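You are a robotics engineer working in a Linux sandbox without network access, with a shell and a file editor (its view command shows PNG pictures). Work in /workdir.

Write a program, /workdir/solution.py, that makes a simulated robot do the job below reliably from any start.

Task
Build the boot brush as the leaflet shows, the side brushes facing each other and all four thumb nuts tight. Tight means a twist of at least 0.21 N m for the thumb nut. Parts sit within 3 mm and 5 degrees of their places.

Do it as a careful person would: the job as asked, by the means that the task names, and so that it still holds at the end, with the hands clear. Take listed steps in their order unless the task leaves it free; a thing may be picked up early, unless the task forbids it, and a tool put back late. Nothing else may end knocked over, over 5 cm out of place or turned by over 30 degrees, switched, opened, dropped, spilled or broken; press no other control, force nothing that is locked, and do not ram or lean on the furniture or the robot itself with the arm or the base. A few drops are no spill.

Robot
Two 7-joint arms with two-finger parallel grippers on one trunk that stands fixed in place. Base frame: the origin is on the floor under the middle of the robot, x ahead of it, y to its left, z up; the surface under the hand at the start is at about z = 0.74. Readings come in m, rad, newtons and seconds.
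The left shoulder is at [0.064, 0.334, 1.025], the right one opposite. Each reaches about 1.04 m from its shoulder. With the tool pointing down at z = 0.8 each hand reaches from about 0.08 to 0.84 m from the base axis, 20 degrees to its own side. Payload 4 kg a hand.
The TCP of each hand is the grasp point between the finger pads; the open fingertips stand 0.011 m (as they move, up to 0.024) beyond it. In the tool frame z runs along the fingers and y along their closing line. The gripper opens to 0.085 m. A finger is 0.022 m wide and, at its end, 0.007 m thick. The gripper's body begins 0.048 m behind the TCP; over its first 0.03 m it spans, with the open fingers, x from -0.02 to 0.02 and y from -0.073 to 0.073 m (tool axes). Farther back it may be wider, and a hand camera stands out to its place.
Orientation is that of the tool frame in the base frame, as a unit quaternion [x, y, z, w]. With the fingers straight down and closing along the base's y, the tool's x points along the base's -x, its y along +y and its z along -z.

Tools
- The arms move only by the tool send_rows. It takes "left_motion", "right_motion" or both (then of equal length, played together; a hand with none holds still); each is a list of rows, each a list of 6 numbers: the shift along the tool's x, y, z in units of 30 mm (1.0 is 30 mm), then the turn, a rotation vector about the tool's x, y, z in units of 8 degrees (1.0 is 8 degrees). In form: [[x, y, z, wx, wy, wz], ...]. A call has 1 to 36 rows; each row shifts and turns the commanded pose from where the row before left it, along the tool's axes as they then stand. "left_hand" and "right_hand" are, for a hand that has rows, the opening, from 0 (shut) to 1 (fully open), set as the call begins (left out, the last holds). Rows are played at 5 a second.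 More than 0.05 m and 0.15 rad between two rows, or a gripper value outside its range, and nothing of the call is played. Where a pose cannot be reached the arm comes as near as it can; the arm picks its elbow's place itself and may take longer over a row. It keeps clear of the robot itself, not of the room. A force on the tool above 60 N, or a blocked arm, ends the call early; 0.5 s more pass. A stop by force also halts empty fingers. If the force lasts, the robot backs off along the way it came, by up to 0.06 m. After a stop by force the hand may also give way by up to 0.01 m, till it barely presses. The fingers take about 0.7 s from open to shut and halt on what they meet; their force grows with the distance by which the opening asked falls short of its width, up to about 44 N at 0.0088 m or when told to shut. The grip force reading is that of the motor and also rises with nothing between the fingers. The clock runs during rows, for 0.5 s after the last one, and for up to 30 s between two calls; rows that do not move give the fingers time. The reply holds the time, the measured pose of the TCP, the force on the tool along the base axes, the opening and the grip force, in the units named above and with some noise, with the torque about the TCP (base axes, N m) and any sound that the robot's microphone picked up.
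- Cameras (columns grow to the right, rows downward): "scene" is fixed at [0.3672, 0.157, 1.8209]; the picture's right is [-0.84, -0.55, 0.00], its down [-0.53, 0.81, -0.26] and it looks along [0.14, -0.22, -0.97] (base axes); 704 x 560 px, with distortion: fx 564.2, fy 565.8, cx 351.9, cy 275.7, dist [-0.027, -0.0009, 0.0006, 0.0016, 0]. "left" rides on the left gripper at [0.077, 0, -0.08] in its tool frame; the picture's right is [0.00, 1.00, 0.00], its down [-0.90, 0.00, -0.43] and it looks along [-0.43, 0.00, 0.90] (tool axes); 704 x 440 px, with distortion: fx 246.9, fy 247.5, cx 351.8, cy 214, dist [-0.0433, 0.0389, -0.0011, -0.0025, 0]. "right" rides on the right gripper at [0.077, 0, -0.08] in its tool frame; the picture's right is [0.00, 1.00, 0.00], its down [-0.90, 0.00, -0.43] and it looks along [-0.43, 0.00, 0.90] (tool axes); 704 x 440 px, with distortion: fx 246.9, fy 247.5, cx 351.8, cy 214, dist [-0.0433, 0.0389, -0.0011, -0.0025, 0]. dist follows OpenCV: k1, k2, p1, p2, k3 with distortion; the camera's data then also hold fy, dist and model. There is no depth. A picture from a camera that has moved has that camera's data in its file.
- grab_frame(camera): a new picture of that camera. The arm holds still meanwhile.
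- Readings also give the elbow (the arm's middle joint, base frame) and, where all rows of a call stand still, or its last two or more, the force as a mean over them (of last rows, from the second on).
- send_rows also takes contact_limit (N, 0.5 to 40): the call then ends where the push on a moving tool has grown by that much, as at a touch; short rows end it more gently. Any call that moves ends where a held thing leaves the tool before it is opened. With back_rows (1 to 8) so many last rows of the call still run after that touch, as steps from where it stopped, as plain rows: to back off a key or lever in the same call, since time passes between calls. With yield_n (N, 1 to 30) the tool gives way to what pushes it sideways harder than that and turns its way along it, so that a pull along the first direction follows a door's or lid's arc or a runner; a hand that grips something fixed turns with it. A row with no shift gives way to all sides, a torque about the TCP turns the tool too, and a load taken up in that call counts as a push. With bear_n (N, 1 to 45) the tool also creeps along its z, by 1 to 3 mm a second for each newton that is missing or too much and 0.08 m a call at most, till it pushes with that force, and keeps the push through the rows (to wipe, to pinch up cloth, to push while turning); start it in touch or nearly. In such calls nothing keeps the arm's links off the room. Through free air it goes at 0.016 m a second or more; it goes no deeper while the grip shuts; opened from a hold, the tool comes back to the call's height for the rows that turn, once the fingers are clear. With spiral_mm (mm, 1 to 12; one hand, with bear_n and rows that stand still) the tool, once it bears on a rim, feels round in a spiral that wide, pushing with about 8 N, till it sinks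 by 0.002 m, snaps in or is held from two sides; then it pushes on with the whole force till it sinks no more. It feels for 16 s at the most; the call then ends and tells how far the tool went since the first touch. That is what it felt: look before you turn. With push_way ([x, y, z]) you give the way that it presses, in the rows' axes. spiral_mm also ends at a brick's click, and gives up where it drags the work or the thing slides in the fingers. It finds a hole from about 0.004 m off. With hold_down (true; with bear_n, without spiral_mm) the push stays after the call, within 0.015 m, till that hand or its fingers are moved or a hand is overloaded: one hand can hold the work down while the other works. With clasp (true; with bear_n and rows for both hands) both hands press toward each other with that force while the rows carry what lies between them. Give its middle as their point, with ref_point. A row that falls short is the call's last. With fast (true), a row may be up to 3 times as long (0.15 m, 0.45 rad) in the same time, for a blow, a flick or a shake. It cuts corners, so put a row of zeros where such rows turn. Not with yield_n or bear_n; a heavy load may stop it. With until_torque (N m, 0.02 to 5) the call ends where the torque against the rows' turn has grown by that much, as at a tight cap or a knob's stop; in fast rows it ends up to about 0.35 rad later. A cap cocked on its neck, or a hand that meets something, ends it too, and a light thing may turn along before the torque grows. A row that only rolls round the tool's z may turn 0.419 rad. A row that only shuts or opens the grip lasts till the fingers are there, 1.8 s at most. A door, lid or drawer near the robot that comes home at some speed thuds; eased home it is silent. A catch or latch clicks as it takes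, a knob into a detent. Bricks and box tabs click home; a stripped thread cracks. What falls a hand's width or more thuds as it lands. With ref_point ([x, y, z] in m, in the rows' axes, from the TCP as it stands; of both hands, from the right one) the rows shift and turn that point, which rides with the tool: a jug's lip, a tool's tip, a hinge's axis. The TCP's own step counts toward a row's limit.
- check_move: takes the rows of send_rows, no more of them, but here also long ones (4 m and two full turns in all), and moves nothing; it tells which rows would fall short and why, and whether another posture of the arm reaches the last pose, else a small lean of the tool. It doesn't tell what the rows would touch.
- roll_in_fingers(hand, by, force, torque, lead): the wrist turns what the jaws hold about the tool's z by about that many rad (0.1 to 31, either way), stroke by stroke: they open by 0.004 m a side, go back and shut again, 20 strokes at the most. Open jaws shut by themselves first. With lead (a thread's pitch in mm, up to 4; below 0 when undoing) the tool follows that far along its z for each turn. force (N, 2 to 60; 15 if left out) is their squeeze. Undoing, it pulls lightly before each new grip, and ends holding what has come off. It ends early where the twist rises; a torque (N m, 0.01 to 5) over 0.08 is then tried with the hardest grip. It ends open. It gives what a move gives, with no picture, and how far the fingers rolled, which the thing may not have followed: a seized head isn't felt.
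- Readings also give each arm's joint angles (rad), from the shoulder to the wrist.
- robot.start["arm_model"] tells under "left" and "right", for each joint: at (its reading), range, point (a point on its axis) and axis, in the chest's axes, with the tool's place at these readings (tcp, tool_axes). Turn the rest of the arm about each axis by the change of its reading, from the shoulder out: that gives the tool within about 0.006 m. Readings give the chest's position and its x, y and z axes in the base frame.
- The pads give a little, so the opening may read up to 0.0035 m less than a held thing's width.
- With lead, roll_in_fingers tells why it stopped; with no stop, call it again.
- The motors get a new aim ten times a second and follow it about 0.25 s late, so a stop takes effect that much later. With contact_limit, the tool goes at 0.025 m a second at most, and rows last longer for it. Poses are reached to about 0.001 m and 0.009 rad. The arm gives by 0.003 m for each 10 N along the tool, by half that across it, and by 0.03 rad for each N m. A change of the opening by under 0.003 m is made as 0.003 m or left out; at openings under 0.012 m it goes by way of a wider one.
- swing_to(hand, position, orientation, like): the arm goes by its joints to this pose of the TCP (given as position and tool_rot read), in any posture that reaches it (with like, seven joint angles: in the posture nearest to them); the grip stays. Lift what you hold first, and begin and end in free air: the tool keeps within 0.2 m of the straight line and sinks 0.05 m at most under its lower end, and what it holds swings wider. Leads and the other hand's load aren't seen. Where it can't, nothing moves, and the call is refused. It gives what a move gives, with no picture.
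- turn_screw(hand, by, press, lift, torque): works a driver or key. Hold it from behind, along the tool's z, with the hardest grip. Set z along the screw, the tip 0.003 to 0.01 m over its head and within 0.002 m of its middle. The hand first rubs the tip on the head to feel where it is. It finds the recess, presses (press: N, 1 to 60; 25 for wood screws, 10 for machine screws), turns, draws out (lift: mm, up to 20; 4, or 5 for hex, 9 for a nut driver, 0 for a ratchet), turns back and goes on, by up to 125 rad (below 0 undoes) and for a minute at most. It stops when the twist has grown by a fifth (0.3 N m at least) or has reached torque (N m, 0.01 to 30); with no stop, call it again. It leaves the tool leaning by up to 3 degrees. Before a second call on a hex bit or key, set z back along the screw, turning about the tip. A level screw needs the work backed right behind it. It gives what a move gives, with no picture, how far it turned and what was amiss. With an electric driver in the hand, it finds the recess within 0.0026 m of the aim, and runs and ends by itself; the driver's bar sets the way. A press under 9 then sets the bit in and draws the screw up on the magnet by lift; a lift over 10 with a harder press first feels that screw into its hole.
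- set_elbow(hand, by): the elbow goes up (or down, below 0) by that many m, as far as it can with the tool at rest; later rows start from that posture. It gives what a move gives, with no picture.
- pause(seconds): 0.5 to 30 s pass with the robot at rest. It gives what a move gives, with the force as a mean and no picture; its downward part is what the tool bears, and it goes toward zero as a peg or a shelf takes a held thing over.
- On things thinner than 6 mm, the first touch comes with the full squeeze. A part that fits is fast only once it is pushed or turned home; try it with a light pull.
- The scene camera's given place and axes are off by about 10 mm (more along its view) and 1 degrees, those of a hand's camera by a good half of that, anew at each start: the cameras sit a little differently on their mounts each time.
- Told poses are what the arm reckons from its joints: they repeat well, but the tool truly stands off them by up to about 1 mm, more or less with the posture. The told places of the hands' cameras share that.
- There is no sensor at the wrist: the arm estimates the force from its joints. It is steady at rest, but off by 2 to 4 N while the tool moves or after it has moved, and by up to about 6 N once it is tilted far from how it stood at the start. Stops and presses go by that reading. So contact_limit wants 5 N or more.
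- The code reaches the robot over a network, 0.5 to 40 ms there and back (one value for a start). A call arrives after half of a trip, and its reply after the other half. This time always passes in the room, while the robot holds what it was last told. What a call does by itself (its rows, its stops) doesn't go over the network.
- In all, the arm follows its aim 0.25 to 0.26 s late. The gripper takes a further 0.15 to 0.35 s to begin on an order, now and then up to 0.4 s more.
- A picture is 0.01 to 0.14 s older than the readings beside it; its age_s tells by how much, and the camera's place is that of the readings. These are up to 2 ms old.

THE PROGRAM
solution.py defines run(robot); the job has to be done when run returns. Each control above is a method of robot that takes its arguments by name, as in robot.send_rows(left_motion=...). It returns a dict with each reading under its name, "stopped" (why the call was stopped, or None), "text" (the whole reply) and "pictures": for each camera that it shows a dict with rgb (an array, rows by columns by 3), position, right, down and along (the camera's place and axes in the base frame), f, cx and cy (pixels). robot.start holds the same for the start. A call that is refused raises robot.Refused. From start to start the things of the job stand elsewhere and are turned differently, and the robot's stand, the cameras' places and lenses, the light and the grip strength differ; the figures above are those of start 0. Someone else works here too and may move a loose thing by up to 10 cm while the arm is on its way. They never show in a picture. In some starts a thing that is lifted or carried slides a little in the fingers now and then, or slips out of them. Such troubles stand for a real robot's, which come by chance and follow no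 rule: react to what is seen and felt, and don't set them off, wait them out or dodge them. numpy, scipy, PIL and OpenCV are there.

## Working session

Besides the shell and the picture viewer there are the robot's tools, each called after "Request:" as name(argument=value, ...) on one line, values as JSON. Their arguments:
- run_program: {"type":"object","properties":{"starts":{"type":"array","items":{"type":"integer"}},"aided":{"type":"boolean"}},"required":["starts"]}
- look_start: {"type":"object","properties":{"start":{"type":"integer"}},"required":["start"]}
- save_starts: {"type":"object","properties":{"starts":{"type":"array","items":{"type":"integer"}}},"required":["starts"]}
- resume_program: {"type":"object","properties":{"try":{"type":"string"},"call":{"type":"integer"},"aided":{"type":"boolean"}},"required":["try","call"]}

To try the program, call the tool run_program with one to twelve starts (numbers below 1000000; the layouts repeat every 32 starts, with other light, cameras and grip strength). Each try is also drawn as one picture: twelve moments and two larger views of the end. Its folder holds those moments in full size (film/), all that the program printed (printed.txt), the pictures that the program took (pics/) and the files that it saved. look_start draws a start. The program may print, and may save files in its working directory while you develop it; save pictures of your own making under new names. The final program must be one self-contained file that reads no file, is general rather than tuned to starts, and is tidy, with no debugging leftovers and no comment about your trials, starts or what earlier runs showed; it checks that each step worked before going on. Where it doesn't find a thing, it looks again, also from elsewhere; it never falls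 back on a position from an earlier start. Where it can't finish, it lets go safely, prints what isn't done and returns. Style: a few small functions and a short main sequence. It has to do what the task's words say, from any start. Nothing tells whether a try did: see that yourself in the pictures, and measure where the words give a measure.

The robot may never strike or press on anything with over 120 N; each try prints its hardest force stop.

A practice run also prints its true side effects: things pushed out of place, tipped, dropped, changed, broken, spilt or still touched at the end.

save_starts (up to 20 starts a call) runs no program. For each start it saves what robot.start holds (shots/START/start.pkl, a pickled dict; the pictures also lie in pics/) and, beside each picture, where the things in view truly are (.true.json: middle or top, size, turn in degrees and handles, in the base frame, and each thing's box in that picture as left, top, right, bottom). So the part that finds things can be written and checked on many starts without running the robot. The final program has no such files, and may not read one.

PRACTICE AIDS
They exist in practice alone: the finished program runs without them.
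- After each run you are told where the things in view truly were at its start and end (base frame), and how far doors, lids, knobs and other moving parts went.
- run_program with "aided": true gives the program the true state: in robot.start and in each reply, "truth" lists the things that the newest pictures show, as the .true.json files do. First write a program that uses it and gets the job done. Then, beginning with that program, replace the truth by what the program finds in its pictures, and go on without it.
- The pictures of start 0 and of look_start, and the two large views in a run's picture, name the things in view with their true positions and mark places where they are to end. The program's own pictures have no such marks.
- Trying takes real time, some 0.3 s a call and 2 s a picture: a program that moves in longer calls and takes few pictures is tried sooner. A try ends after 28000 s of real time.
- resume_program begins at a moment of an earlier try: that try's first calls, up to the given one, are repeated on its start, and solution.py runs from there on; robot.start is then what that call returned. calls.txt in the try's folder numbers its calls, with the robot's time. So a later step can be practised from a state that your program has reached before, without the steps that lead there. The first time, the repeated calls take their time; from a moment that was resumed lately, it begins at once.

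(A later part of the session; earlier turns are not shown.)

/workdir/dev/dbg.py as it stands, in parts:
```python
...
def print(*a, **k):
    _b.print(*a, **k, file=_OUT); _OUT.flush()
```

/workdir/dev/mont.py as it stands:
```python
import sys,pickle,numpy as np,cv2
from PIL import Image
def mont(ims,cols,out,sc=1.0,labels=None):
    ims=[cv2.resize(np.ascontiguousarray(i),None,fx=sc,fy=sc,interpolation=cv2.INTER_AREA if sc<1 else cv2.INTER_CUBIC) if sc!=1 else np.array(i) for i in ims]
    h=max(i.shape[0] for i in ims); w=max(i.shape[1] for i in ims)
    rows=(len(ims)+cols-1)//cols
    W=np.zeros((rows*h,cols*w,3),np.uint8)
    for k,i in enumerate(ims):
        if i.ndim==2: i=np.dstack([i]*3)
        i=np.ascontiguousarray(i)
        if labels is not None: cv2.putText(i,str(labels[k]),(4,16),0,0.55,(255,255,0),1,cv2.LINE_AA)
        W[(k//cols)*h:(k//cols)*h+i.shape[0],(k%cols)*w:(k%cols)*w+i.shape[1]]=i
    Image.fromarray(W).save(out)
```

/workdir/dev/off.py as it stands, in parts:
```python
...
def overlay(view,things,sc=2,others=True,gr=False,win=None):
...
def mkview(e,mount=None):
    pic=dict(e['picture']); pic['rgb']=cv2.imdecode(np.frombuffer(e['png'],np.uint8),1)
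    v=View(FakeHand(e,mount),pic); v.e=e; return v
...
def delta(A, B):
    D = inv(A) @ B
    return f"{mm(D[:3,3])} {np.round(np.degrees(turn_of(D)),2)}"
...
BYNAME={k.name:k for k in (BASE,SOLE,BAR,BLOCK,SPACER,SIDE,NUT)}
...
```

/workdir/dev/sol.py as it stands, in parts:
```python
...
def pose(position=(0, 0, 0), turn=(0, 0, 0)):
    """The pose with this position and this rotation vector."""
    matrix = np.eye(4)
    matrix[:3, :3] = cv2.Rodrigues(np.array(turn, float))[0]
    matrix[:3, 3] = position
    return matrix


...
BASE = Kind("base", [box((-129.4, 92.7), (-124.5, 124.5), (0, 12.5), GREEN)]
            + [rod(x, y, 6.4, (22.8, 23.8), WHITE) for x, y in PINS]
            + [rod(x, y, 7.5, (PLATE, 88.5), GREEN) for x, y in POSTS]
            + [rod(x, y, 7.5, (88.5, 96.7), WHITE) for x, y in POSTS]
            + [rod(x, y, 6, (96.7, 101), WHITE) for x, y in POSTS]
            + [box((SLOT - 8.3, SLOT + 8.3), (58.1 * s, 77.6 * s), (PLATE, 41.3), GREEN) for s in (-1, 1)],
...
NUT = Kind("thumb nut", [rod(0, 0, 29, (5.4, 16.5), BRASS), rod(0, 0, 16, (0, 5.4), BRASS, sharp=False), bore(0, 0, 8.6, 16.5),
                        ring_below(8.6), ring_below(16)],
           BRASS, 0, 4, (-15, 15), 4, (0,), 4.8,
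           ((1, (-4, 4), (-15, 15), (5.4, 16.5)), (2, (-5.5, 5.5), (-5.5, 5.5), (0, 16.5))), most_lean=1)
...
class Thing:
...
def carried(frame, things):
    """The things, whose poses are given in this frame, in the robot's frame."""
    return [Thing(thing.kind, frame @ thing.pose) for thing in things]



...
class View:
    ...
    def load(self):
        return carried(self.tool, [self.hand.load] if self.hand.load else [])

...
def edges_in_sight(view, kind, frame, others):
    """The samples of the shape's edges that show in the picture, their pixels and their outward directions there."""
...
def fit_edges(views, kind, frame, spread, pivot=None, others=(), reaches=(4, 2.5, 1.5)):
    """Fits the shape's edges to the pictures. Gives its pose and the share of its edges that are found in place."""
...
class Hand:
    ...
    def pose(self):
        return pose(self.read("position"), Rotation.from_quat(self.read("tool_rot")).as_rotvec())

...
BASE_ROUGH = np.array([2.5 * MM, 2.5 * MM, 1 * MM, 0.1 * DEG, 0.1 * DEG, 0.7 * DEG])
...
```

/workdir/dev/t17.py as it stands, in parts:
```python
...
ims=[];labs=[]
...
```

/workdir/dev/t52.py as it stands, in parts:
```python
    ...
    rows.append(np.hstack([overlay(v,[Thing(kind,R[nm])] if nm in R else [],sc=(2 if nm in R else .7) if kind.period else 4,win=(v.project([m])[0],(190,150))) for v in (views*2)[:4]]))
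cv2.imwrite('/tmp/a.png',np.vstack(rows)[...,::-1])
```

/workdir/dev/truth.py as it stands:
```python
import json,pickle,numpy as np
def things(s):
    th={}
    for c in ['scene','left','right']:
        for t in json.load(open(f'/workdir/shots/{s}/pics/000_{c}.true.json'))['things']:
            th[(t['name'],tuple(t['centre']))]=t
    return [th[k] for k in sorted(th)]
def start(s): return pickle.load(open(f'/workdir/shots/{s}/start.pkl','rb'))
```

```bash
cd /workdir; grep -h "refit_base\|nut_height" runs/024_start25[79]/log.txt | tail -60 | cut -c1-200
```

```text
  refit_base [v83 cpu0.0] seat moved [-0.14 -0.25 -0.32] [-0.02 -0.01 -0.03] edges 0.85
  nut_height [v83 cpu0.2] to go 1.0 edges 0.83 true-est [ 0.9   0.07 -0.59] yaw 121.0 tilt 0
  refit_base [v89 cpu0.0] seat moved [-0.31 -0.22 -0.24] [-0.01 -0.1   0.05] edges 0.66
  refit_base [v90 cpu0.0] seat moved [0.36 0.4  0.05] [-0.01 -0.09  0.03] edges 0.68
  refit_base [v92 cpu0.0] seat moved [ 0.37 -0.43 -0.04] [-0.05  0.1  -0.01] edges 0.66
  nut_height [v92 cpu0.2] to go 7.6 edges 0.42 true-est [0.48 0.41 0.48] yaw 175.0 tilt 0
  refit_base [v93 cpu0.0] seat moved [-0.05 -0.39  0.04] [-0.01 -0.01 -0.01] edges 0.86
  nut_height [v93 cpu0.3] to go 0.2 edges 0.94 true-est [ 0.52 -0.02 -0.19] yaw 159.0 tilt 0
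  refit_base [v96 cpu0.0] seat moved [ 0.34  0.05 -0.22] [-0.01 -0.   -0.01] edges 0.81
  refit_base [v97 cpu0.0] seat moved [-0.09 -0.18  0.17] [ 0.02 -0.   -0.07] edges 0.88
  refit_base [v99 cpu0.0] seat moved [-0.31  0.15 -0.48] [-0.   -0.   -0.03] edges 1.0
  nut_height [v99 cpu0.3] to go 7.6 edges 0.44 true-est [ 0.59 -0.6   0.92] yaw -34.0 tilt 0
  refit_base [v100 cpu0.0] seat moved [ 0.12 -0.22  0.14] [ 0.    0.01 -0.04] edges 1.0
  nut_height [v100 cpu0.3] to go -0.5 edges 0.85 true-est [ 0.88 -0.12  0.43] yaw -46.0 tilt 0
  refit_base [v103 cpu0.0] seat moved [ 0.37 -0.03 -0.29] [-0.02 -0.09  0.06] edges 0.72
  refit_base [v104 cpu0.0] seat moved [0.32 0.48 0.27] [-0.04 -0.04 -0.13] edges 0.85
  refit_base [v18 cpu0.1] seat moved [-0.4   1.39 -0.04] [-0.05  0.03 -0.12] edges 0.9
  refit_base [v19 cpu0.0] seat moved [ 0.08 -0.26 -0.13] [ 0.06 -0.02  0.01] edges 0.78
  refit_base [v23 cpu0.1] seat moved [-0.55  1.56  0.05] [0.03 0.03 0.12] edges 0.9
  refit_base [v24 cpu0.0] seat moved [ 0.01 -0.16  0.08] [-0.01 -0.04 -0.09] edges 0.73
  refit_base [v28 cpu0.0] seat moved [-0.25  0.01  0.28] [-0.02 -0.    0.09] edges 0.95
  refit_base [v29 cpu0.0] seat moved [0.6  0.13 0.49] [-0.05  0.   -0.14] edges 0.88
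  refit_base [v33 cpu0.1] seat moved [-0.17 -0.04 -0.02] [-0.04  0.06 -0.15] edges 0.86
  refit_base [v34 cpu0.0] seat moved [0.09 0.09 0.28] [-0.08  0.02 -0.03] edges 0.91
  refit_base [v38 cpu0.1] seat moved [-1.42 -0.12 -0.18] [-0.03  0.01 -0.01] edges 0.89
  refit_base [v39 cpu0.0] seat moved [ 0.45 -0.01  0.12] [-0.   -0.01 -0.02] edges 0.92
  refit_base [v43 cpu0.1] seat moved [ 0.13 -0.64  0.35] [-0.1  -0.03  0.06] edges 0.85
  refit_base [v44 cpu0.0] seat moved [-0.19  0.37  0.31] [-0.05  0.02  0.02] edges 0.84
  refit_base [v48 cpu0.1] seat moved [-0.04 -0.57  0.12] [ 0.03 -0.01  0.02] edges 0.9
  refit_base [v49 cpu0.0] seat moved [ 0.16  0.07 -0.29] [-0.01 -0.02 -0.01] edges 0.94
  refit_base [v53 cpu0.0] seat moved [0.54 0.38 0.01] [ 0.    0.   -0.02] edges 1.0
  refit_base [v54 cpu0.0] seat moved [ 0.01 -0.01  0.  ] [-0.   -0.    0.04] edges 1.0
  refit_base [v58 cpu0.1] seat moved [-0.36 -1.27  0.01] [ 0.05 -0.01 -0.11] edges 0.86
  refit_base [v59 cpu0.0] seat moved [ 0.05  0.35 -0.18] [0.03 0.   0.01] edges 0.84
  refit_base [v63 cpu0.0] seat moved [ 1.35  0.34 -0.04] [-0.04 -0.04  0.2 ] edges 0.76
  refit_base [v64 cpu0.0] seat moved [-0.19  0.11  0.37] [-0.01 -0.02 -0.01] edges 0.85
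  refit_base [v68 cpu0.0] seat moved [-1.   -0.16 -0.25] [-0.07 -0.01 -0.13] edges 0.82
  refit_base [v69 cpu0.0] seat moved [ 0.07 -0.36 -0.06] [-0.04 -0.01 -0.04] edges 0.91
  refit_base [v71 cpu0.0] seat moved [0.05 0.05 0.07] [ 0.02 -0.01  0.02] edges 0.93
  nut_height [v71 cpu0.3] to go 7.4 edges 0.52 true-est [-0.52 -0.12  0.54] yaw -31.0 tilt 0
  refit_base [v72 cpu0.0] seat moved [ 0.09  0.59 -0.66] [0.09 0.04 0.05] edges 0.89
  nut_height [v72 cpu0.2] to go -0.2 edges 0.83 true-est [-0.56 -0.66  0.89] yaw -47.0 tilt 0
  refit_base [v75 cpu0.0] seat moved [0.21 0.6  0.04] [ 0.07 -0.07 -0.05] edges 0.84
  refit_base [v76 cpu0.0] seat moved [-0.18 -0.19 -0.04] [ 0.04 -0.01  0.03] edges 0.88
  refit_base [v78 cpu0.0] seat moved [-0.1  -0.57 -0.17] [-0.06  0.01  0.02] edges 0.59
  nut_height [v78 cpu0.2] to go 8.2 edges 0.5 true-est [-0.47 -0.31  0.05] yaw 106.0 tilt 0
  refit_base [v79 cpu0.0] seat moved [-0.58 -0.9  -0.2 ] [-0.01 -0.01  0.12] edges 0.94
  nut_height [v79 cpu0.2] to go 0.3 edges 0.83 true-est [ 0.01  0.04 -0.02] yaw 91.0 tilt 0
  refit_base [v82 cpu0.0] seat moved [-0.05 -0.22 -0.34] [0.07 0.06 0.12] edges 0.61
  refit_base [v83 cpu0.0] seat moved [-0.31 -0.11  0.05] [ 0.03  0.   -0.02] edges 0.73
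  refit_base [v85 cpu0.0] seat moved [ 0.03 -0.03 -0.15] [-0.01  0.02 -0.03] edges 0.59
  nut_height [v85 cpu0.2] to go 7.4 edges 0.27 true-est [-0.18 -0.46  0.85] yaw 47.0 tilt 0
  refit_base [v86 cpu0.1] seat moved [ 0.03 -0.07 -0.11] [0.06 0.   0.01] edges 0.68
  nut_height [v86 cpu0.3] to go 0.6 edges 0.83 true-est [-0.18 -0.42 -0.46] yaw 34.0 tilt 0
  refit_base [v92 cpu0.0] seat moved [ 0.22 -0.91  0.12] [-0.07  0.07 -0.09] edges 0.64
  refit_base [v93 cpu0.0] seat moved [-0.68 -0.16 -0.02] [-0.03  0.03  0.09] edges 0.69
  refit_base [v95 cpu0.0] seat moved [-0.14 -0.05  0.39] [-0.01  0.02  0.09] edges 0.61
  nut_height [v95 cpu0.3] to go 7.7 edges 0.52 true-est [ 0.48  0.5  -0.02] yaw -133.0 tilt 0
  refit_base [v96 cpu0.0] seat moved [-0.36 -0.    0.16] [-0.    0.    0.02] edges 1.0
  nut_height [v96 cpu0.4] to go 1.3 edges 0.88 true-est [ 0.7   0.45 -1.39] yaw -144.0 tilt 0
```

```bash
cd /workdir; for s in 258 261 263 264 278; do echo "=========== $s"; grep -B9 -A1 "refit_base SETBACK" runs/024_start$s/log.txt | cut -c1-210; done
```

```text
=========== 258
  refit_base [v106 cpu0.0] seat moved [-0.46 -0.16  0.16] [ 0.01 -0.01  0.04] edges 0.82
    #380 t1154 r 2  p[505.9  57.2 878.3] w28.9 F[ 0.8  1.9 -1.7]     
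    #381 t1156 r 9 {'contact_limit': 8} p[505.6  56.4 865.2] w28.9 F[0.8 0.1 1.2] STOP stopped in row 7 (right hand): the force on the tool changed    
  press_down [v106 cpu0.0] above -0.3
    #383 t1159 r 5 {'right_hand': 0.434} p[506.7  56.  865. ] w37.2 F[ 1.3  4.1 -0.9]     
    #384 t1160 r 2  p[506.1  56.8 885.4] w37.2 F[-0.1  1.4 -2.1]     
  shows [v107 cpu0.0] True thumb nut edges 0.88 [-0.22  0.36  0.2 ] [ 0.22 -1.01 -0.  ] true-est [-0.12  0.66  0.94] yaw 87.0 tilt 0
== 12 thumb nut (fitted)
    #386 t1162 r 5 {'right_hand': 0.447} p[506.1  55.1 899.7] w37.2 F[ 0.   2.3 -0.4]     
  refit_base SETBACK the base is not where it was
  nut_height SETBACK the base is not where it was
--
    #392 t1178 l 11 {'left_hand': 0.447} p[504.9  56.2 900.1] w38.0 F[ 0.6 -2.3 -1.5]     
  refit_base [v110 cpu0.1] seat moved [ 1.22 -0.21  0.59] [ 0.04 -0.01  0.09] edges 0.63
  nut_height [v110 cpu0.3] to go 9.6 edges 0.56 true-est [ 0.06  1.41 -2.1 ] yaw 87.0 tilt 0
    #394 t1183 l 18 {'contact_limit': 10} p[504.7  54.7 867.1] w38.0 F[-0.3 -0.8 -1.7]     
    #395 t1244 l roll_in_fingers {'by': 31, 'torque': 0.35, 'lead': 1.25} p[505.5  56.  865.6] w45.2 F[ 0.2 -2.9 -0.3]   12.392  
    #396 t1304 l roll_in_fingers {'by': 31, 'torque': 0.35, 'lead': 1.25} p[505.2  56.6 862.8] w45.2 F[-0.4 -1.2 -1.2]   12.566  
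    #397 t1365 l roll_in_fingers {'by': 31, 'torque': 0.35, 'lead': 1.25} p[505.3  56.  860.1] w45.2 F[ 0.3 -1.9 -0.8]   12.566  
    #398 t1420 l roll_in_fingers {'by': 31, 'torque': 0.35, 'lead': 1.25} p[505.3  56.7 860.9] w44.7 F[ 0.1 -1.5 -1.4] STOP the twist at the wrist rose to the torque asked for  4.398  
    #399 t1421 l 3  p[505.1  56.7 901.6] w44.7 F[-0.5 -0.6 -0.9]     
  refit_base SETBACK the base is not where it was
  nut_height SETBACK the base is not where it was
=========== 261
== 13 thumb nut (fitted)
    #399 t1347 l 2 {'left_hand': 0.447} p[607.1 141.  899. ] w37.2 F[ 2.2 -0.5  1.6]     
  refit_base [v109 cpu0.0] seat moved [-0.11 -0.02 -0.03] [0.01 0.01 0.06] edges 0.6
  nut_height [v109 cpu0.3] to go 7.3 edges 0.42 true-est [ 0.08 -0.1   0.73] yaw -35.0 tilt 0
    #401 t1350 l 5 {'contact_limit': 10} p[606.8 140.7 864.4] w37.2 F[ 0.1 -0.2  1.4]     
    #402 t1414 l roll_in_fingers {'by': 31, 'torque': 0.35, 'lead': 1.25} p[607.4 141.7 862. ] w44.0 F[-0.1  0.4  0.9]   16.232  
    #403 t1475 l roll_in_fingers {'by': 31, 'torque': 0.35, 'lead': 1.25} p[606.8 141.6 858.9] w44.0 F[ 1.2 -0.9  1.3]   12.566  
    #404 t1528 l roll_in_fingers {'by': 31, 'torque': 0.35, 'lead': 1.25} p[606.9 141.4 857.8] w44.0 F[ 0.7 -0.1  1.9] STOP the twist at the wrist rose to the torque asked for  8.762  
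    #405 t1529 l 3  p[607.2 141.2 898.1] w44.4 F[ 1.7  1.  -1.1]     
  refit_base SETBACK the base is not where it was
  nut_height SETBACK the base is not where it was
=========== 263
  refit_base [v100 cpu0.0] seat moved [ 0.18 -0.28 -0.09] [-0.01 -0.   -0.14] edges 0.65
  nut_height [v100 cpu0.3] to go 7.5 edges 0.26 true-est [-0.51  1.1   0.69] yaw 140.0 tilt 0
    #348 t1503 r 9 {'contact_limit': 10} p[624.5  -3.7 863.8] w38.1 F[ 0.1 -0.5 -0.5]     
    #349 t1567 r roll_in_fingers {'by': 31, 'torque': 0.35, 'lead': 1.25} p[624.5  -2.3 862.7] w44.4 F[-0.6 -0.2 -0.6]   15.01  
    #350 t1626 r roll_in_fingers {'by': 31, 'torque': 0.35, 'lead': 1.25} p[624.2  -2.4 860.7] w44.4 F[ 1.1 -2.  -1.6]   12.566  
    #351 t1688 r roll_in_fingers {'by': 31, 'torque': 0.35, 'lead': 1.25} p[624.1  -2.4 860. ] w44.4 F[ 0.1 -1.2 -0.3]   12.566  
    #352 t1767 r roll_in_fingers {'by': 31, 'torque': 0.35, 'lead': 1.25} p[623.7  -2.6 859.5] w45.2 F[-1.1 -1.5 -0.9]   12.566  
    #353 t1846 r roll_in_fingers {'by': 31, 'torque': 0.35, 'lead': 1.25} p[624.9  -1.9 858.9] w45.2 F[ 0.4 -1.6 -1.3]   12.566  
    #354 t1847 r 3  p[625.   -2.4 899.1] w45.2 F[-0.4 -0.7 -1.8]     
  refit_base SETBACK the base is not where it was
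  nut_height SETBACK the base is not where it was
=========== 264
  refit_base [v116 cpu0.0] seat moved [-0.31  0.2   0.15] [ 0.   -0.    0.05] edges 0.9
    #426 t1267 l 2  p[523.4 102.1 877.1] w30.0 F[-0.2 -0.2 -1.2]     
    #427 t1269 l 9 {'contact_limit': 8} p[523.4 102.4 864.6] w30.0 F[ 0.4 -1.8 -1. ] STOP stopped in row 8 (left hand): the force on the tool changed     
  press_down [v116 cpu0.0] above 0.2
    #429 t1272 l 5 {'left_hand': 0.447} p[524.2 103.2 864.4] w38.0 F[ 0.  -1.6 -0.5]     
    #430 t1273 l 2  p[524.  103.  884.9] w38.0 F[ 0.3 -0.6  0.5]     
  shows [v117 cpu0.0] True thumb nut edges 0.77 [ 0.56 -0.01  0.16] [ 0.99 -1.58  0.  ] true-est [ 0.72 -0.8   0.73] yaw -32.0 tilt 0
== 12 thumb nut (fitted)
    #432 t1274 l 2 {'left_hand': 0.447} p[522.8 103.5 898.6] w38.0 F[-0.4 -0.8  0.3]     
  refit_base SETBACK the base is not where it was
  nut_height SETBACK the base is not where it was
=========== 278
== 13 thumb nut (fitted)
    #346 t1193 r 2 {'right_hand': 0.447} p[406.6  37.1 899.9] w38.1 F[ 0.4 -0.9  2.3]     
  refit_base [v98 cpu0.0] seat moved [ 0.13 -0.06  0.04] [0.   0.   0.01] edges 0.6
  nut_height [v98 cpu0.3] to go 7.7 edges 0.5 true-est [0.09 0.26 0.31] yaw -21.0 tilt 0
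    #348 t1198 r 20 {'contact_limit': 10} p[406.2  37.3 865.2] w38.1 F[-1.   1.3  1.8]     
    #349 t1260 r roll_in_fingers {'by': 31, 'torque': 0.35, 'lead': 1.25} p[406.1  37.8 863.3] w44.7 F[-1.4 -0.4  3.7]   13.788  
    #350 t1332 r roll_in_fingers {'by': 31, 'torque': 0.35, 'lead': 1.25} p[405.8  38.1 860.5] w44.4 F[-0.1  0.   1.9]   15.708  
    #351 t1385 r roll_in_fingers {'by': 31, 'torque': 0.35, 'lead': 1.25} p[406.2  37.  859.3] w44.4 F[-0.8 -0.8  0.6] STOP the twist at the wrist rose to the torque asked for  8.308  
    #352 t1386 r 3  p[406.1  37.4 898.9] w44.4 F[-0.2 -1.   0.2]     
  refit_base SETBACK the base is not where it was
  nut_height SETBACK the base is not where it was
```

```bash
cd /workdir; grep -E "roll_in|nut_height|^== 1" runs/024_start263/log.txt | cut -c1-220
```

```text
== 1 sole brush
== 1 sole brush (fitted)
== 10 thumb nut
== 10 thumb nut (fitted)
  nut_height [v74 cpu0.3] to go 7.5 edges 0.42 true-est [-0.26  0.45  0.83] yaw -41.0 tilt 0
    #246 t552 r roll_in_fingers {'by': 31, 'torque': 0.35, 'lead': 1.25} p[ 502.4 -200.5  859.7] w45.6 F[-0.4 -1.9 -0.6]   17.977  
    #247 t614 r roll_in_fingers {'by': 31, 'torque': 0.35, 'lead': 1.25} p[ 502.4 -201.   857.3] w44.4 F[-0.2 -1.   0. ]   13.963  
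    #248 t654 r roll_in_fingers {'by': 31, 'torque': 0.35, 'lead': 1.25} p[ 502.6 -201.2  856.5] w44.4 F[ 1.1  0.2 -0.1] STOP the twist at the wrist rose to the torque asked for  5.585  
  nut_height [v75 cpu0.3] to go 0.4 edges 0.79 true-est [ 0.41  0.62 -0.78] yaw -55.0 tilt 0
== 11 thumb nut
== 11 thumb nut (fitted)
  nut_height [v81 cpu0.3] to go 8.3 edges 0.32 true-est [-0.72  0.35 -0.1 ] yaw 70.0 tilt 0
    #272 t759 r roll_in_fingers {'by': 31, 'torque': 0.35, 'lead': 1.25} p[504.4  -1.1 862.8] w44.4 F[-1.1  0.  -0.7]   15.359  
    #273 t819 r roll_in_fingers {'by': 31, 'torque': 0.35, 'lead': 1.25} p[504.5  -1.2 860.4] w44.4 F[-0.4  0.1 -0.1]   12.566  
    #274 t879 r roll_in_fingers {'by': 31, 'torque': 0.35, 'lead': 1.25} p[504.   -1.5 858.7] w44.0 F[-0.1 -1.3 -1.4]   12.566  
    #275 t949 r roll_in_fingers {'by': 31, 'torque': 0.35, 'lead': 1.25} p[503.9  -2.1 859.7] w45.2 F[ 0.  -1.8 -1. ]   12.566  
    #276 t1015 r roll_in_fingers {'by': 31, 'torque': 0.35, 'lead': 1.25} p[504.3  -1.2 859.9] w44.9 F[-0.1  0.2  0.5]   6.405  
  nut_height [v82 cpu0.3] to go 0.0 edges 0.85 true-est [-0.56 -0.25 -0.52] yaw 55.0 tilt 0
== 11 thumb nut (fitted)
  nut_height [v83 cpu0.3] to go 0.5 edges 0.8 true-est [-0.54  0.23 -0.77] yaw 55.0 tilt 0
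    #282 t1066 r roll_in_fingers {'by': 31, 'torque': 0.35, 'lead': 1.25} p[503.7  -0.4 858.4] w45.2 F[ 0.7 -1.8  0.5] STOP the twist at the wrist rose to the torque asked for  5.55  
  nut_height [v84 cpu0.3] to go 0.3 edges 0.86 true-est [-0.68  0.53 -0.13] yaw 54.0 tilt 0
== 12 thumb nut
== 12 thumb nut (fitted)
  nut_height [v90 cpu0.3] to go 7.2 edges 0.45 true-est [-0.29  0.75  0.94] yaw -106.0 tilt 0
    #306 t1168 r roll_in_fingers {'by': 31, 'torque': 0.35, 'lead': 1.25} p[ 621.8 -202.5  862. ] w45.2 F[ 0.2 -1.4 -0.1]   15.882  
    #307 t1228 r roll_in_fingers {'by': 31, 'torque': 0.35, 'lead': 1.25} p[ 621.7 -202.3  859.9] w45.2 F[ 0.4 -0.8 -0.4]   12.566  
    #308 t1299 r roll_in_fingers {'by': 31, 'torque': 0.35, 'lead': 1.25} p[ 622.1 -202.4  858.4] w45.6 F[ 0.5 -1.4 -0.3]   10.821  
    #309 t1386 r roll_in_fingers {'by': 31, 'torque': 0.35, 'lead': 1.25} p[ 621.9 -202.3  857.8] w44.9 F[-0.3 -1.1 -0.1]   13.701  
    #310 t1438 r roll_in_fingers {'by': 31, 'torque': 0.35, 'lead': 1.25} p[ 622.4 -201.8  859.3] w44.9 F[-0.4 -0.8 -1.4] STOP the twist at the wrist rose to the torque asked for  5.253  
  nut_height [v91 cpu0.4] to go 1.4 edges 0.89 true-est [-1.15  1.06 -1.45] yaw -121.0 tilt 0
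== 13 thumb nut
== 13 thumb nut
== 13 thumb nut (fitted)
  nut_height [v100 cpu0.3] to go 7.5 edges 0.26 true-est [-0.51  1.1   0.69] yaw 140.0 tilt 0
    #349 t1567 r roll_in_fingers {'by': 31, 'torque': 0.35, 'lead': 1.25} p[624.5  -2.3 862.7] w44.4 F[-0.6 -0.2 -0.6]   15.01  
    #350 t1626 r roll_in_fingers {'by': 31, 'torque': 0.35, 'lead': 1.25} p[624.2  -2.4 860.7] w44.4 F[ 1.1 -2.  -1.6]   12.566  
    #351 t1688 r roll_in_fingers {'by': 31, 'torque': 0.35, 'lead': 1.25} p[624.1  -2.4 860. ] w44.4 F[ 0.1 -1.2 -0.3]   12.566  
    #352 t1767 r roll_in_fingers {'by': 31, 'torque': 0.35, 'lead': 1.25} p[623.7  -2.6 859.5] w45.2 F[-1.1 -1.5 -0.9]   12.566  
    #353 t1846 r roll_in_fingers {'by': 31, 'torque': 0.35, 'lead': 1.25} p[624.9  -1.9 858.9] w45.2 F[ 0.4 -1.6 -1.3]   12.566  
  nut_height SETBACK the base is not where it was
== 13 thumb nut (fitted)
  nut_height [v103 cpu0.3] to go -1.0 edges 0.82 true-est [-0.22  1.7   1.25] yaw 126.0 tilt 0
    #363 t1946 r roll_in_fingers {'by': 31, 'torque': 0.35, 'lead': 1.25} p[622.5  -2.  856.5] w45.2 F[ 0.8 -0.6 -1. ]   14.765  
    #364 t2018 r roll_in_fingers {'by': 31, 'torque': 0.35, 'lead': 1.25} p[623.6  -2.3 857.1] w45.2 F[-0.2 -0.9 -0.5]   14.661  
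    #365 t2081 r roll_in_fingers {'by': 31, 'torque': 0.35, 'lead': 1.25} p[623.9  -2.6 856.8] w45.2 F[ 1.2 -2.  -1.5]   12.566  
    #366 t2137 r roll_in_fingers {'by': 31, 'torque': 0.35, 'lead': 1.25} p[623.3  -1.7 857.1] w45.2 F[-1.  -1.7 -0.7] STOP the twist at the wrist rose to the torque asked for  7.592  
  nut_height [v104 cpu0.3] to go -0.2 edges 0.86 true-est [-0.68  0.9  -0.31] yaw 123.0 tilt 0
```

```bash
cd /workdir; ls runs/024_start263; tail -32 runs/024_start263/calls.txt | cut -c1-250; grep -rh -i "twist" runs/0[01]*/printed.txt | cut -c1-600 | sort | uniq -c | sort -rn | head -12; grep -h "roll_in_fingers" runs/00*/calls.txt runs/01*/calls.txt | cut -c1-200 | awk '{$1="";print}' | head -40
```

```text
calls.txt
film
film.png
log.txt
pics
printed.txt
solution.py
views.pkl
339 1491.0 s grab_frame
340 1492.7 s send_rows
341 1494.8 s send_rows
342 1496.1 s pause
343 1497.8 s send_rows
344 1498.7 s send_rows
345 1498.8 s grab_frame
346 1500.1 s send_rows
347 1500.1 s grab_frame
348 1502.7 s send_rows
349 1566.7 s roll_in_fingers
350 1626.0 s roll_in_fingers
351 1688.5 s roll_in_fingers
352 1766.7 s roll_in_fingers
353 1846.2 s roll_in_fingers
354 1847.3 s send_rows
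355 1847.3 s grab_frame
356 1848.5 s send_rows
357 1856.9 s send_rows
358 1858.8 s send_rows
359 1858.8 s grab_frame
360 1862.8 s send_rows
361 1862.8 s grab_frame
362 1865.5 s send_rows
363 1945.8 s roll_in_fingers
364 2017.7 s roll_in_fingers
365 2081.1 s roll_in_fingers
366 2137.3 s roll_in_fingers
367 2138.5 s send_rows
368 2138.5 s grab_frame
369 2139.7 s send_rows
370 2144.0 s send_rows
      1 {'stopped': 'the twist at the wrist rose to the torque asked for', 'time': 470.5, 'fingers rolled': 0.0, 'strokes': 2} 178.5705623626709
      1 {'stopped': 'the twist at the wrist rose to the torque asked for', 'time': 458.4, 'fingers rolled': 12.479, 'strokes': 6} 152.14239716529846
      1 stopped: the twist at the wrist rose to the torque asked for
      1   twist: t475 tcp[ 455.3 -203.8  854.6] w29.3 F[-0.6  0.6  0.1] T[-0.12 -0.13 -0.12] gf43.2 stop=stopped in row 3 (right hand): the torque grew by the amount asked; the commanded pose is  | 
      1   twist: t474 tcp[ 455.3 -203.8  854.6] w29.3 F[-0.5  0.8  0.2] T[-0.16 -0.11 -0.21] gf43.3 stop=stopped in row 3 (right hand): the torque grew by the amount asked; the commanded pose is  | 
      1   roll: t470 tcp[ 455.3 -203.9  854.5] w44.1 F[-0.6 -0.2  0.1] T[-0.06 -0.07 -0.23] gf0.1 stop=the twist at the wrist rose to the torque asked for | fingers rolled: 0.0 strokes: 2
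      1   roll: t458 tcp[ 455.5 -203.7  854.4] w44.1 F[-1.2 -0.9 -0.3] T[ 0.1  -0.11 -0.17] gf0.0 stop=the twist at the wrist rose to the torque asked for | fingers rolled: 12.479 strokes: 6
 330.9 s roll_in_fingers
 390.6 s roll_in_fingers
 330.6 s roll_in_fingers
 390.8 s roll_in_fingers
 458.4 s roll_in_fingers
 470.5 s roll_in_fingers
 330.9 s roll_in_fingers
 390.8 s roll_in_fingers
 424.8 s roll_in_fingers
 443.0 s roll_in_fingers
 460.8 s roll_in_fingers
 487.5 s roll_in_fingers
 513.6 s roll_in_fingers
 538.2 s roll_in_fingers
```

```bash
cd /workdir; for d in runs/024_*; do echo -n "$d: "; grep -E "roll_in|^== 1[0-3] thumb nut .fitted" $d/log.txt | awk '/==/{printf " |"; next} {printf " %.0f%s",$NF,(/STOP/?"!":"")}'; echo; done; python3 - <<'EOF'
import pickle,glob
for d in sorted(glob.glob('/workdir/runs/024_*')):
    L=pickle.load(open(d+'/views.pkl','rb'))
    print(d[-3:], sorted({(e['side'],round(e['reading'][e['side']+'_grasp_force'])) for e in L if 'aim' in e['where']}))
EOF
```

```text
runs/024_start256:  | 18 14 6!
runs/024_start257:  | 14 13 12! | 18 13 13 11! | 17 13 13 3! | | | | | | | | | | | | |
runs/024_start258:  | 15 13 11 0! | 17 16 5! | | 12 13 13 4! | 0! | | | | | | | | | | | |
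runs/024_start259:  | 18 14 7! | 15 13 11 0! | 15 13 11 1! | 16 16 6!
runs/024_start260:  | 17 16 5! | 17 13 8! | 17 16 5! | 14 13 11!
runs/024_start261:  | 18 14 7! | 15 13 10! | 15 13 10! | 16 13 9! | 0!
runs/024_start262:  | 18 13 7! | 18 13 7! | 18 13 7! | 18 16 4!
runs/024_start263:  | 18 14 6! | 15 13 13 13 6 | 6! | 16 13 11 14 5! | 15 13 13 13 13 | 15 15 13 8!
runs/024_start264:  | 13 16 9! | 18 13 7! | | 16 16 7!
runs/024_start269:  | 16 13 11 0! | 16 13 10! | 17 16 5! | 17 12 9!
runs/024_start278:  | 17 16 5! | 14 16 8! | 15 16 7! | 14 16 8! | 0!
runs/024_start280: 
256 [('left', 28), ('left', 29), ('left', 31), ('left', 32), ('right', 31), ('right', 32)]
257 [('left', 19), ('left', 20), ('right', 17), ('right', 19), ('right', 20)]
258 [('left', 28), ('left', 30), ('left', 31), ('right', 30), ('right', 31), ('right', 32)]
259 [('left', 26), ('left', 29), ('left', 30), ('right', 29), ('right', 30)]
260 [('left', 28), ('left', 30), ('left', 31), ('right', 30), ('right', 31)]
261 [('left', 40), ('left', 41), ('left', 43), ('left', 44), ('right', 43), ('right', 44)]
262 [('left', 20), ('left', 22), ('left', 23), ('right', 22), ('right', 23), ('right', 24)]
263 [('left', 18), ('left', 21), ('right', 20), ('right', 21)]
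264 [('left', 38), ('left', 40), ('left', 41), ('right', 40), ('right', 41)]
269 [('left', 24), ('left', 25), ('left', 27), ('left', 28), ('right', 27), ('right', 28)]
278 [('left', 28), ('left', 30), ('left', 31), ('right', 30), ('right', 31)]
280 [('right', 29), ('right', 30)]
```

```bash
cd /workdir; for f in $(grep -l "roll_in_fingers" runs/00*/calls.txt runs/01*/calls.txt); do d=$(dirname $f); echo "== $d"; tail -30 $d/printed.txt | cut -c1-260; tail -22 $d/solution.py | cut -c1-200; done
```

```text
== runs/016_start0
['[ 514.25 -203.5   788.  ] h1.00 s0.00', '[ 661.75 -291.5   740.  ] h-179.00 s0.00']
side brush right 0.01779125397739959 [ 661.75 -291.5   740.  ] h-179.00 s0.00
  pre [-0.6   0.05  0.  ] [0.   0.   0.57] 0.9402985074626866 False
  down: t254 tcp[ 663.  -306.1  778.7] w69.9 F[-1.   0.2  0.3] T[-0.17 -0.08 -0.09] gf0.1 stop= | 
  shut: t256 tcp[ 663.  -306.1  778.9] w54.7 F[-1.5 -0.1  0.1] T[-0.15 -0.17 -0.07] gf43.3 stop= | 
  hover: t259 tcp[510.2 -18.4 890.2] w54.7 F[-0.7 -0.1 -1.7] T[-0.07  0.01 -0.01] gf43.6 stop= | 
  inhand [ 0.3   0.07 -0.39] [ 0.09 -0.11  0.05] 0.9518072289156626
  base [0.27 0.19 0.26] [-0.02 -0.03  0.06] 0.8034188034188035
  err [ 0.98  0.62 -0.4 ] [-0.07 -0.37  0.43]
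  seat: t262 tcp[513.2 -18.  879.1] w54.7 F[-1.  -0.6  0.3] T[ 0.11 -0.06  0.06] gf43.9 stop=stopped in row 7 (right hand): the force on the tool changed by as much as was asked; the  | 
  err [ 0.89 -0.2  50.9 ]
thumb nut right 0.00010078728722843027 [ 419. -438.  740.] h122.00 s0.00
  pre [-1.26 -1.48  0.  ] [  0.     0.   -11.58] 0.7101449275362319 False
  down: t273 tcp[ 420.2 -438.2  768.4] w46.0 F[-0.2 -0.3  0.1] T[ 0.16  0.02 -0.13] gf0.1 stop= | 
  shut: t275 tcp[ 420.1 -438.2  768.5] w30.0 F[-0.2 -0.2  0.1] T[ 0.17  0.01 -0.12] gf44.7 stop= | 
  hover: t278 tcp[ 455.7 -203.8  879.3] w30.0 F[-0.2 -0.4 -1. ] T[ 0.03 -0.09 -0.06] gf43.7 stop= | 
  inhand [-1.2   0.51 -1.55] [ 0.03 -1.02 -0.01] 0.5074626865671642
  base [ 0.12  0.11 -0.04] [-0.01 -0.01  0.06] 0.8939393939393939
  err [-0.12 -0.19  0.31] [-0.12  0.01  0.13]
  seat: t281 tcp[ 455.6 -204.1  865.1] w29.6 F[-2.1  1.8  2.4] T[ 0.01  0.07 -0.16] gf43.2 stop=stopped in row 5 (right hand): the force on the tool changed by as much as was asked; the  | 
  err [-0.81  0.3   6.4 ]
[([0.646, -0.438, 0.748], 176.0, 0), ([0.787, -0.433, 0.748], -120.0, 0), ([0.701, -0.514, 0.748], -31.0, 0), ([0.454, -0.205, 0.845], 145.0, 0)] [([0.514, -0.189, 0.809], 91.0, 2), ([0.511, -0.018, 0.809], -89.0, 1)]
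  roll: t331 tcp[ 456.  -203.7  864.3] w44.5 F[0.  0.1 0. ] T[-0.18 -0.11 -0.02] gf0.1 stop= | fingers rolled: 12.497 strokes: 5
{'stopped': None, 'time': 330.9, 'fingers rolled': 12.497, 'strokes': 5}
[([0.646, -0.438, 0.748], 176.0, 0), ([0.787, -0.433, 0.748], -120.0, 0), ([0.701, -0.514, 0.748], -31.0, 0), ([0.454, -0.205, 0.842], 139.0, 0)]
  roll: t391 tcp[ 456.1 -204.   863.2] w44.5 F[-0.7 -0.2 -0.9] T[-0.05 -0.13  0.  ] gf0.1 stop= | fingers rolled: 12.497 strokes: 5
{'stopped': None, 'time': 390.6, 'fingers rolled': 12.497, 'strokes': 5}
[([0.646, -0.438, 0.748], 176.0, 0), ([0.787, -0.433, 0.748], -120.0, 0), ([0.701, -0.514, 0.748], -31.0, 0), ([0.454, -0.205, 0.84], 143.0, 0)]
    target=goal@inv(h.load.pose)
    h.move(raised(target,(kind.entry+5)*MM)); print('  err',delta(raised(target,(kind.entry+5)*MM),h.pose))
    h.move(raised(target,-1*MM),stride=4*MM,contact_limit=8 if kind is NUT else 25); info(h,'seat'); print('  err',mm(h.pose[:3,3]-target[:3,3]))
    th.append(Thing(kind,goal))
    return h
def spiral(h,n=12,mm_=3,rows=5):
    h.send([STILL]*rows,bear_n=n,spiral_mm=mm_,push_way=[float(x) for x in -h.pose[2,:3]]); info(h,'spiral')
def run(robot):
    try:
        H=hands(robot); L,R=H
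        th=all_truth(robot); base=[t for t in th if t.kind is BASE][0]; base.pose=pose((.5202,-.1033,.74))@spin(1.06*DEG)
        part=min((t for t in th if t.kind is SIDE),key=lambda t:t.middle[2]); print([show(t.pose) for t in th if t.kind is SIDE])
        h=bring(H,th,base,*SEATS[9],part,[R]); h.grip(.063); h.load=None; h.move(raised(h.pose,.06))
        part=min((t for t in th if t.kind is NUT),key=lambda t:t.middle[0])
        h=bring(H,th,base,*SEATS[10],part,[R],True)
        v,r=snap(h,'x'); print(tr(r,'thumb nut'),tr(r,'side brush'))
        for k in range(6):
            h.reading=robot.roll_in_fingers(hand='right',by=12.5,force=15,torque=0.3,lead=1.25); info(h,'roll'); print({k:v for k,v in h.reading.items() if not k.startswith(('left','right','chest','te
            v,r=snap(h,'x'); print(tr(r,'thumb nut'))
            if k>=1: break
    except Exception: _tb.print_exc()
    finally: dump()
== runs/017_start0
[([0.454, -0.205, 0.837], 148.0, 0)] [([0.505, -0.166, 0.807], 91.0, 33), ([0.511, -0.018, 0.809], -89.0, 2)] [([0.501, -0.104, 0.79], -89.0, 0)]
time: 470.5
left_position: [0.4181, 0.47, 1.0492]
left_tool_rot: [0.999, 0.038, 0.001, 0.001]
left_force: [0.2, 1.6, -1.4]
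left_mean force: [0.23, 1.68, -1.39]
left_torque: [-0.29, -0.15, -0.1]
left_width: 0.0122
left_grasp_force: 0.1
left_joint angles: [0.335, 0.241, 0.906, 1.656, -0.195, 1.337, 0.524]
left_elbow: [0.1619, 0.303, 1.432]
right_position: [0.4553, -0.2039, 0.8545]
right_tool_rot: [0.766, -0.643, -0.007, -0.001]
right_force: [-0.6, -0.2, 0.1]
right_mean force: [-0.71, -0.21, 0.01]
right_torque: [-0.06, -0.07, -0.23]
right_width: 0.0441
right_grasp_force: 0.1
right_joint angles: [0.62, 0.525, 0.459, 1.902, -0.333, 0.796, -1.374]
right_elbow: [0.237, -0.211, 1.388]
chest position: [0.0001, -0.0001, 1.0248]
chest axes: [[1.0, 0.0, 0.0], [0.0, 1.0, 0.0], [0.0, 0.0, 1.0]]
fingers rolled: 0.0
strokes: 2
stopped: the twist at the wrist rose to the torque asked for
  shut: t473 tcp[ 455.4 -203.9  854.7] w29.3 F[-0.7 -0.3  0.2] T[-0.06 -0.08 -0.22] gf43.8 stop= | 
  twist: t474 tcp[ 455.3 -203.8  854.6] w29.3 F[-0.5  0.8  0.2] T[-0.16 -0.11 -0.21] gf43.3 stop=stopped in row 3 (right hand): the torque grew by the amount asked; the commanded pose is  | 
[ 0.621  0.524  0.459  1.904 -0.335  0.792 -1.375]
  twist: t475 tcp[ 455.3 -203.8  854.6] w29.3 F[-0.6  0.6  0.1] T[-0.12 -0.13 -0.12] gf43.2 stop=stopped in row 3 (right hand): the torque grew by the amount asked; the commanded pose is  | 
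[ 0.621  0.522  0.459  1.906 -0.335  0.791 -1.377]
    h.load.pose=inv(h.pose)@f
    b,q=fit_edges(v,BASE,base.pose,np.array([1*MM,1*MM,.7*MM,.1*DEG,.1*DEG,.3*DEG]),pose(f[:3,3]),others=[t for t in th if t is not base]+[Thing(kind,f)],reaches=(2.5,1.5)); print('  base',delta(base.
    goal=b@inv(base.pose)@p.goal
    target=goal@inv(h.load.pose)
    h.move(raised(target,(kind.entry+5)*MM)); print('  err',delta(raised(target,(kind.entry+5)*MM),h.pose))
    h.move(raised(target,-1*MM),stride=4*MM,contact_limit=8 if kind is NUT else 25); info(h,'seat'); print('  err',mm(h.pose[:3,3]-target[:3,3]))
    th.append(Thing(kind,goal))
    return h
def spiral(h,n=12,mm_=3,rows=5):
    h.send([STILL]*rows,bear_n=n,spiral_mm=mm_,push_way=[float(x) for x in -h.pose[2,:3]]); info(h,'spiral')
def run(robot):
    try:
        H=hands(robot); L,h=H; t=_time.time()
        for k in range(2):
            h.reading=robot.roll_in_fingers(hand='right',by=31,force=15,torque=0.3,lead=1.25); info(h,'roll'); print({k:v for k,v in h.reading.items() if not k.startswith(('left','right','chest','text
            v,r=snap(h,'x'); print(tr(r,'thumb nut')[-1:],tr(r,'side brush'),tr(r,'boot brush base'))
        print(h.reading['text'])
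        h.grip(0); info(h,'shut')
        for k in range(2):
            h.send([[0,0,0,0,0,.1]]*30+[STILL]*3,until_torque=.3); info(h,'twist'); print(h.read('joint angles'))
    except Exception: _tb.print_exc()
    finally: dump()
== runs/018_start0
  start: t391 tcp[ 455.8 -204.2  856.5] w44.1 F[ 0.   0.7 -0.9] T[-0.05 -0.07 -0.15] gf0.1 stop= | fingers rolled: 12.497 strokes: 5
      [([0.454, -0.205, 0.84], 143.0, 0)] [([0.501, -0.104, 0.79], -89.0, 0)] real 1
[ 0.763  0.578  0.691  1.883 -0.492  0.887 -2.281]
  roll -2.00: t394 tcp[ 456.1 -203.9  856.7] w39.9 F[0.3 1.  1.1] T[-0.21  0.11  0.01] gf0.1 stop= | 
      [-0.25   0.67  -0.822  1.843  0.578  0.915 -1.302] [ 0.3079 -0.4009  1.358 ] ["right joints allow a turn about the tool's z of: [3.316, -4.887]"]
  roll 5.20: t398 tcp[ 454.9 -203.4  855.2] w29.3 F[-1.4  0.6  1.4] T[-0.09 -0.25  0.02] gf3.2 stop=stopped in row 12 (right hand): the held thing left the tool; the commanded pose is now th | right hand out of reach, approached as far as the arm can: row 12 (
      [ 1.11   1.023  1.508  1.895 -1.049  1.386 -2.983] [ 0.2321 -0.0099  1.2379] ["right joints allow a turn about the tool's z of: [0.175, -6.283]"]
      [([0.454, -0.205, 0.839], -20.0, 0)] [([0.501, -0.104, 0.79], -89.0, 0)] real 17
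  tight 0.25: t425 tcp[ 455.5 -204.1  855.3] w44.1 F[-1.6  1.4  1. ] T[-0.18 -0.33 -0.03] gf0.2 stop= | fingers rolled: 3.002 strokes: 3
      [([0.454, -0.205, 0.839], 170.0, 0)] [([0.501, -0.104, 0.79], -89.0, 0)] real 74
  tight 0.35: t443 tcp[ 455.5 -204.2  855.3] w44.1 F[-2.2  0.6 -0.8] T[-0.18 -0.35  0.08] gf0.1 stop= | fingers rolled: 3.002 strokes: 3
      [([0.454, -0.205, 0.838], -2.0, 0)] [([0.501, -0.104, 0.79], -89.0, 0)] real 119
  tight 0.5: t461 tcp[ 456.  -203.4  855.4] w44.1 F[-0.1  0.9  0.1] T[-0.15 -0.02 -0.13] gf0.0 stop= | fingers rolled: 3.002 strokes: 2
      [([0.454, -0.205, 0.838], -174.0, 0)] [([0.501, -0.104, 0.79], -89.0, 0)] real 161
  tight 0.8: t488 tcp[ 456.  -204.1  854.5] w43.7 F[-1.   1.7 -0.6] T[-0.38 -0.24 -0.02] gf0.0 stop= | fingers rolled: 3.002 strokes: 3
      [([0.454, -0.205, 0.837], 148.0, 0)] [([0.501, -0.104, 0.79], -89.0, 0)] real 224
  tight 1.2: t514 tcp[ 456.2 -204.   854.3] w44.1 F[-1.5  1.2  0.7] T[-0.46 -0.32 -0.13] gf0.0 stop= | fingers rolled: 3.002 strokes: 3
      [([0.454, -0.205, 0.837], 148.0, 0)] [([0.501, -0.104, 0.79], -89.0, 0)] real 269
  tight 2: t538 tcp[ 456.  -203.9  854.7] w43.3 F[-1.5  0.6 -0.9] T[-0.15 -0.11 -0.1 ] gf0.0 stop= | fingers rolled: 3.002 strokes: 3
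      [([0.454, -0.205, 0.837], 148.0, 0)] [([0.501, -0.104, 0.79], -89.0, 0)] real 321
    return h
def spiral(h,n=12,mm_=3,rows=5):
    h.send([STILL]*rows,bear_n=n,spiral_mm=mm_,push_way=[float(x) for x in -h.pose[2,:3]]); info(h,'spiral')
def nut(h):
    v,r=snap(h,'x'); print('     ',[t for t in tr(r,'thumb nut') if t[0][2]>.8],tr(r,'boot brush base'), 'real',round(_time.time()-T0))
def run(robot):
    global T0; T0=_time.time()
    try:
        H=hands(robot); L,h=H; info(h,'start'); nut(h); home=h.pose
        print(h.read('joint angles'))
        def roll(angle,width,lead=0,wait=3,**k):
            n=int(np.ceil(abs(angle)/0.41)); 
            h.send([STILL]*wait+[[0,0,lead*angle/(2*np.pi)/n/30,0,0,angle/n/(8*DEG)]]*n,width,**k); info(h,f'roll {angle:.2f}'); print('     ',h.read('joint angles'),h.read('elbow'),h.reading['text'].
        roll(-(2.7+h.read('joint angles')[6]) if 0 else -2.0,.040)
        for k in range(6):
            roll(5.2,.028,1.25,until_torque=.2); nut(h)
            if h.reading['stopped']: break
            roll(-5.2,.040)
        for tq in (.25,.35,.5,.8,1.2,2):
            h.reading=robot.roll_in_fingers(hand='right',by=3,force=15,torque=tq); info(h,f'tight {tq}'); nut(h)
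    except Exception: _tb.print_exc()
    finally: dump()
```

```bash
cd /workdir; cat > dev/t60.py <<'EOF'
from off import *
import re
rows=[]; ims=[]
for d in sorted(glob.glob('/workdir/runs/024_*')):
    L=pickle.load(open(d+'/views.pkl','rb')); st=None
    for k,e in enumerate(L):
        if 'shows' in e: st=e['shows']
        if 'nut_height' in e['where']:
            v=mkview(e); base=st['base']
            fitted=[Thing(BYNAME[n],p) for n,p in st['fitted'].values()]
            nut=Thing(NUT,st['pose']) if st['kind']=='thumb nut' else None
            others=carried(base,fitted)+([nut] if nut else [])
            n=len(edges_in_sight(v,BASE,base,others)[0])
            f,ed=fit_edges([v],BASE,base,BASE_ROUGH,pose(v.tool[:3,3]),others,(5,3,1.5))
            if ed<0.5 or n<20:
                print(d[-3:],k,n,round(ed,2),delta(base,f))
                if len(ims)<6: ims.append(overlay(v,[Thing(BASE,base)]+others,sc=1))
cv2.imwrite('/tmp/a.png',np.vstack([np.hstack(ims[i:i+2]) for i in range(0,len(ims)//2*2,2)])[...,::-1])
EOF
cd dev; python3 t60.py
```

```text
258 108 6 0.0 [0. 0. 0.] [0. 0. 0.]
258 111 6 0.0 [0. 0. 0.] [0. 0. 0.]
259 96 9 1.0 [-0.33 -0.02  0.16] [-0.    0.    0.02]
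260 91 8 1.0 [-0.03 -0.1  -0.38] [-0.   -0.01  0.1 ]
261 110 7 0.0 [0. 0. 0.] [0. 0. 0.]
263 101 6 0.0 [-0.  0.  0.] [0. 0. 0.]
264 118 6 0.0 [ 0. -0.  0.] [0. 0. 0.]
278 99 5 0.0 [0. 0. 0.] [0. 0. 0.]
```

```bash
cd /workdir/dev; cat > t61.py <<'EOF'
from off import *
ims=[]
for d,k in (('258',108),('261',110),('263',101),('264',118)):
    L=pickle.load(open(f'/workdir/runs/024_start{d}/views.pkl','rb'))
    st=[e['shows'] for e in L[:k] if 'shows' in e][-1]; v=mkview(L[k]); base=st['base']
    others=carried(base,[Thing(BYNAME[n],p) for n,p in st['fitted'].values()])
    ims.append(overlay(v,[Thing(BASE,base)]+others,sc=1))
cv2.imwrite('/tmp/a.png',np.vstack([np.hstack(ims[i:i+2]) for i in range(0,len(ims)//2*2,2)])[...,::-1])
# edge counts in aim views
import collections
C=collections.defaultdict(list)
for d in sorted(glob.glob('/workdir/runs/024_*')):
    L=pickle.load(open(d+'/views.pkl','rb')); st=None
    for k,e in enumerate(L):
        if 'shows' in e: st=e['shows']
        if 'aim' in e['where']:
            v=mkview(e); base=st['base']; others=carried(base,[Thing(BYNAME[n],p) for n,p in st['fitted'].values()])
            C[st['kind']].append(len(edges_in_sight(v,BASE,base,others)[0]))
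for k,c in C.items(): print(k,np.percentile(c,[0,5,25,50,100]))
EOF
python3 t61.py
```

```text
sole brush [138.   162.75 244.   370.   601.  ]
rack [174.   219.   282.25 375.   511.  ]
spacer [111. 167. 285. 359. 607.]
side brush [343. 352. 375. 429. 533.]
thumb nut [ 38.  52. 138. 161. 385.]
mud bar [231.  244.5 296.  394.  502. ]
```

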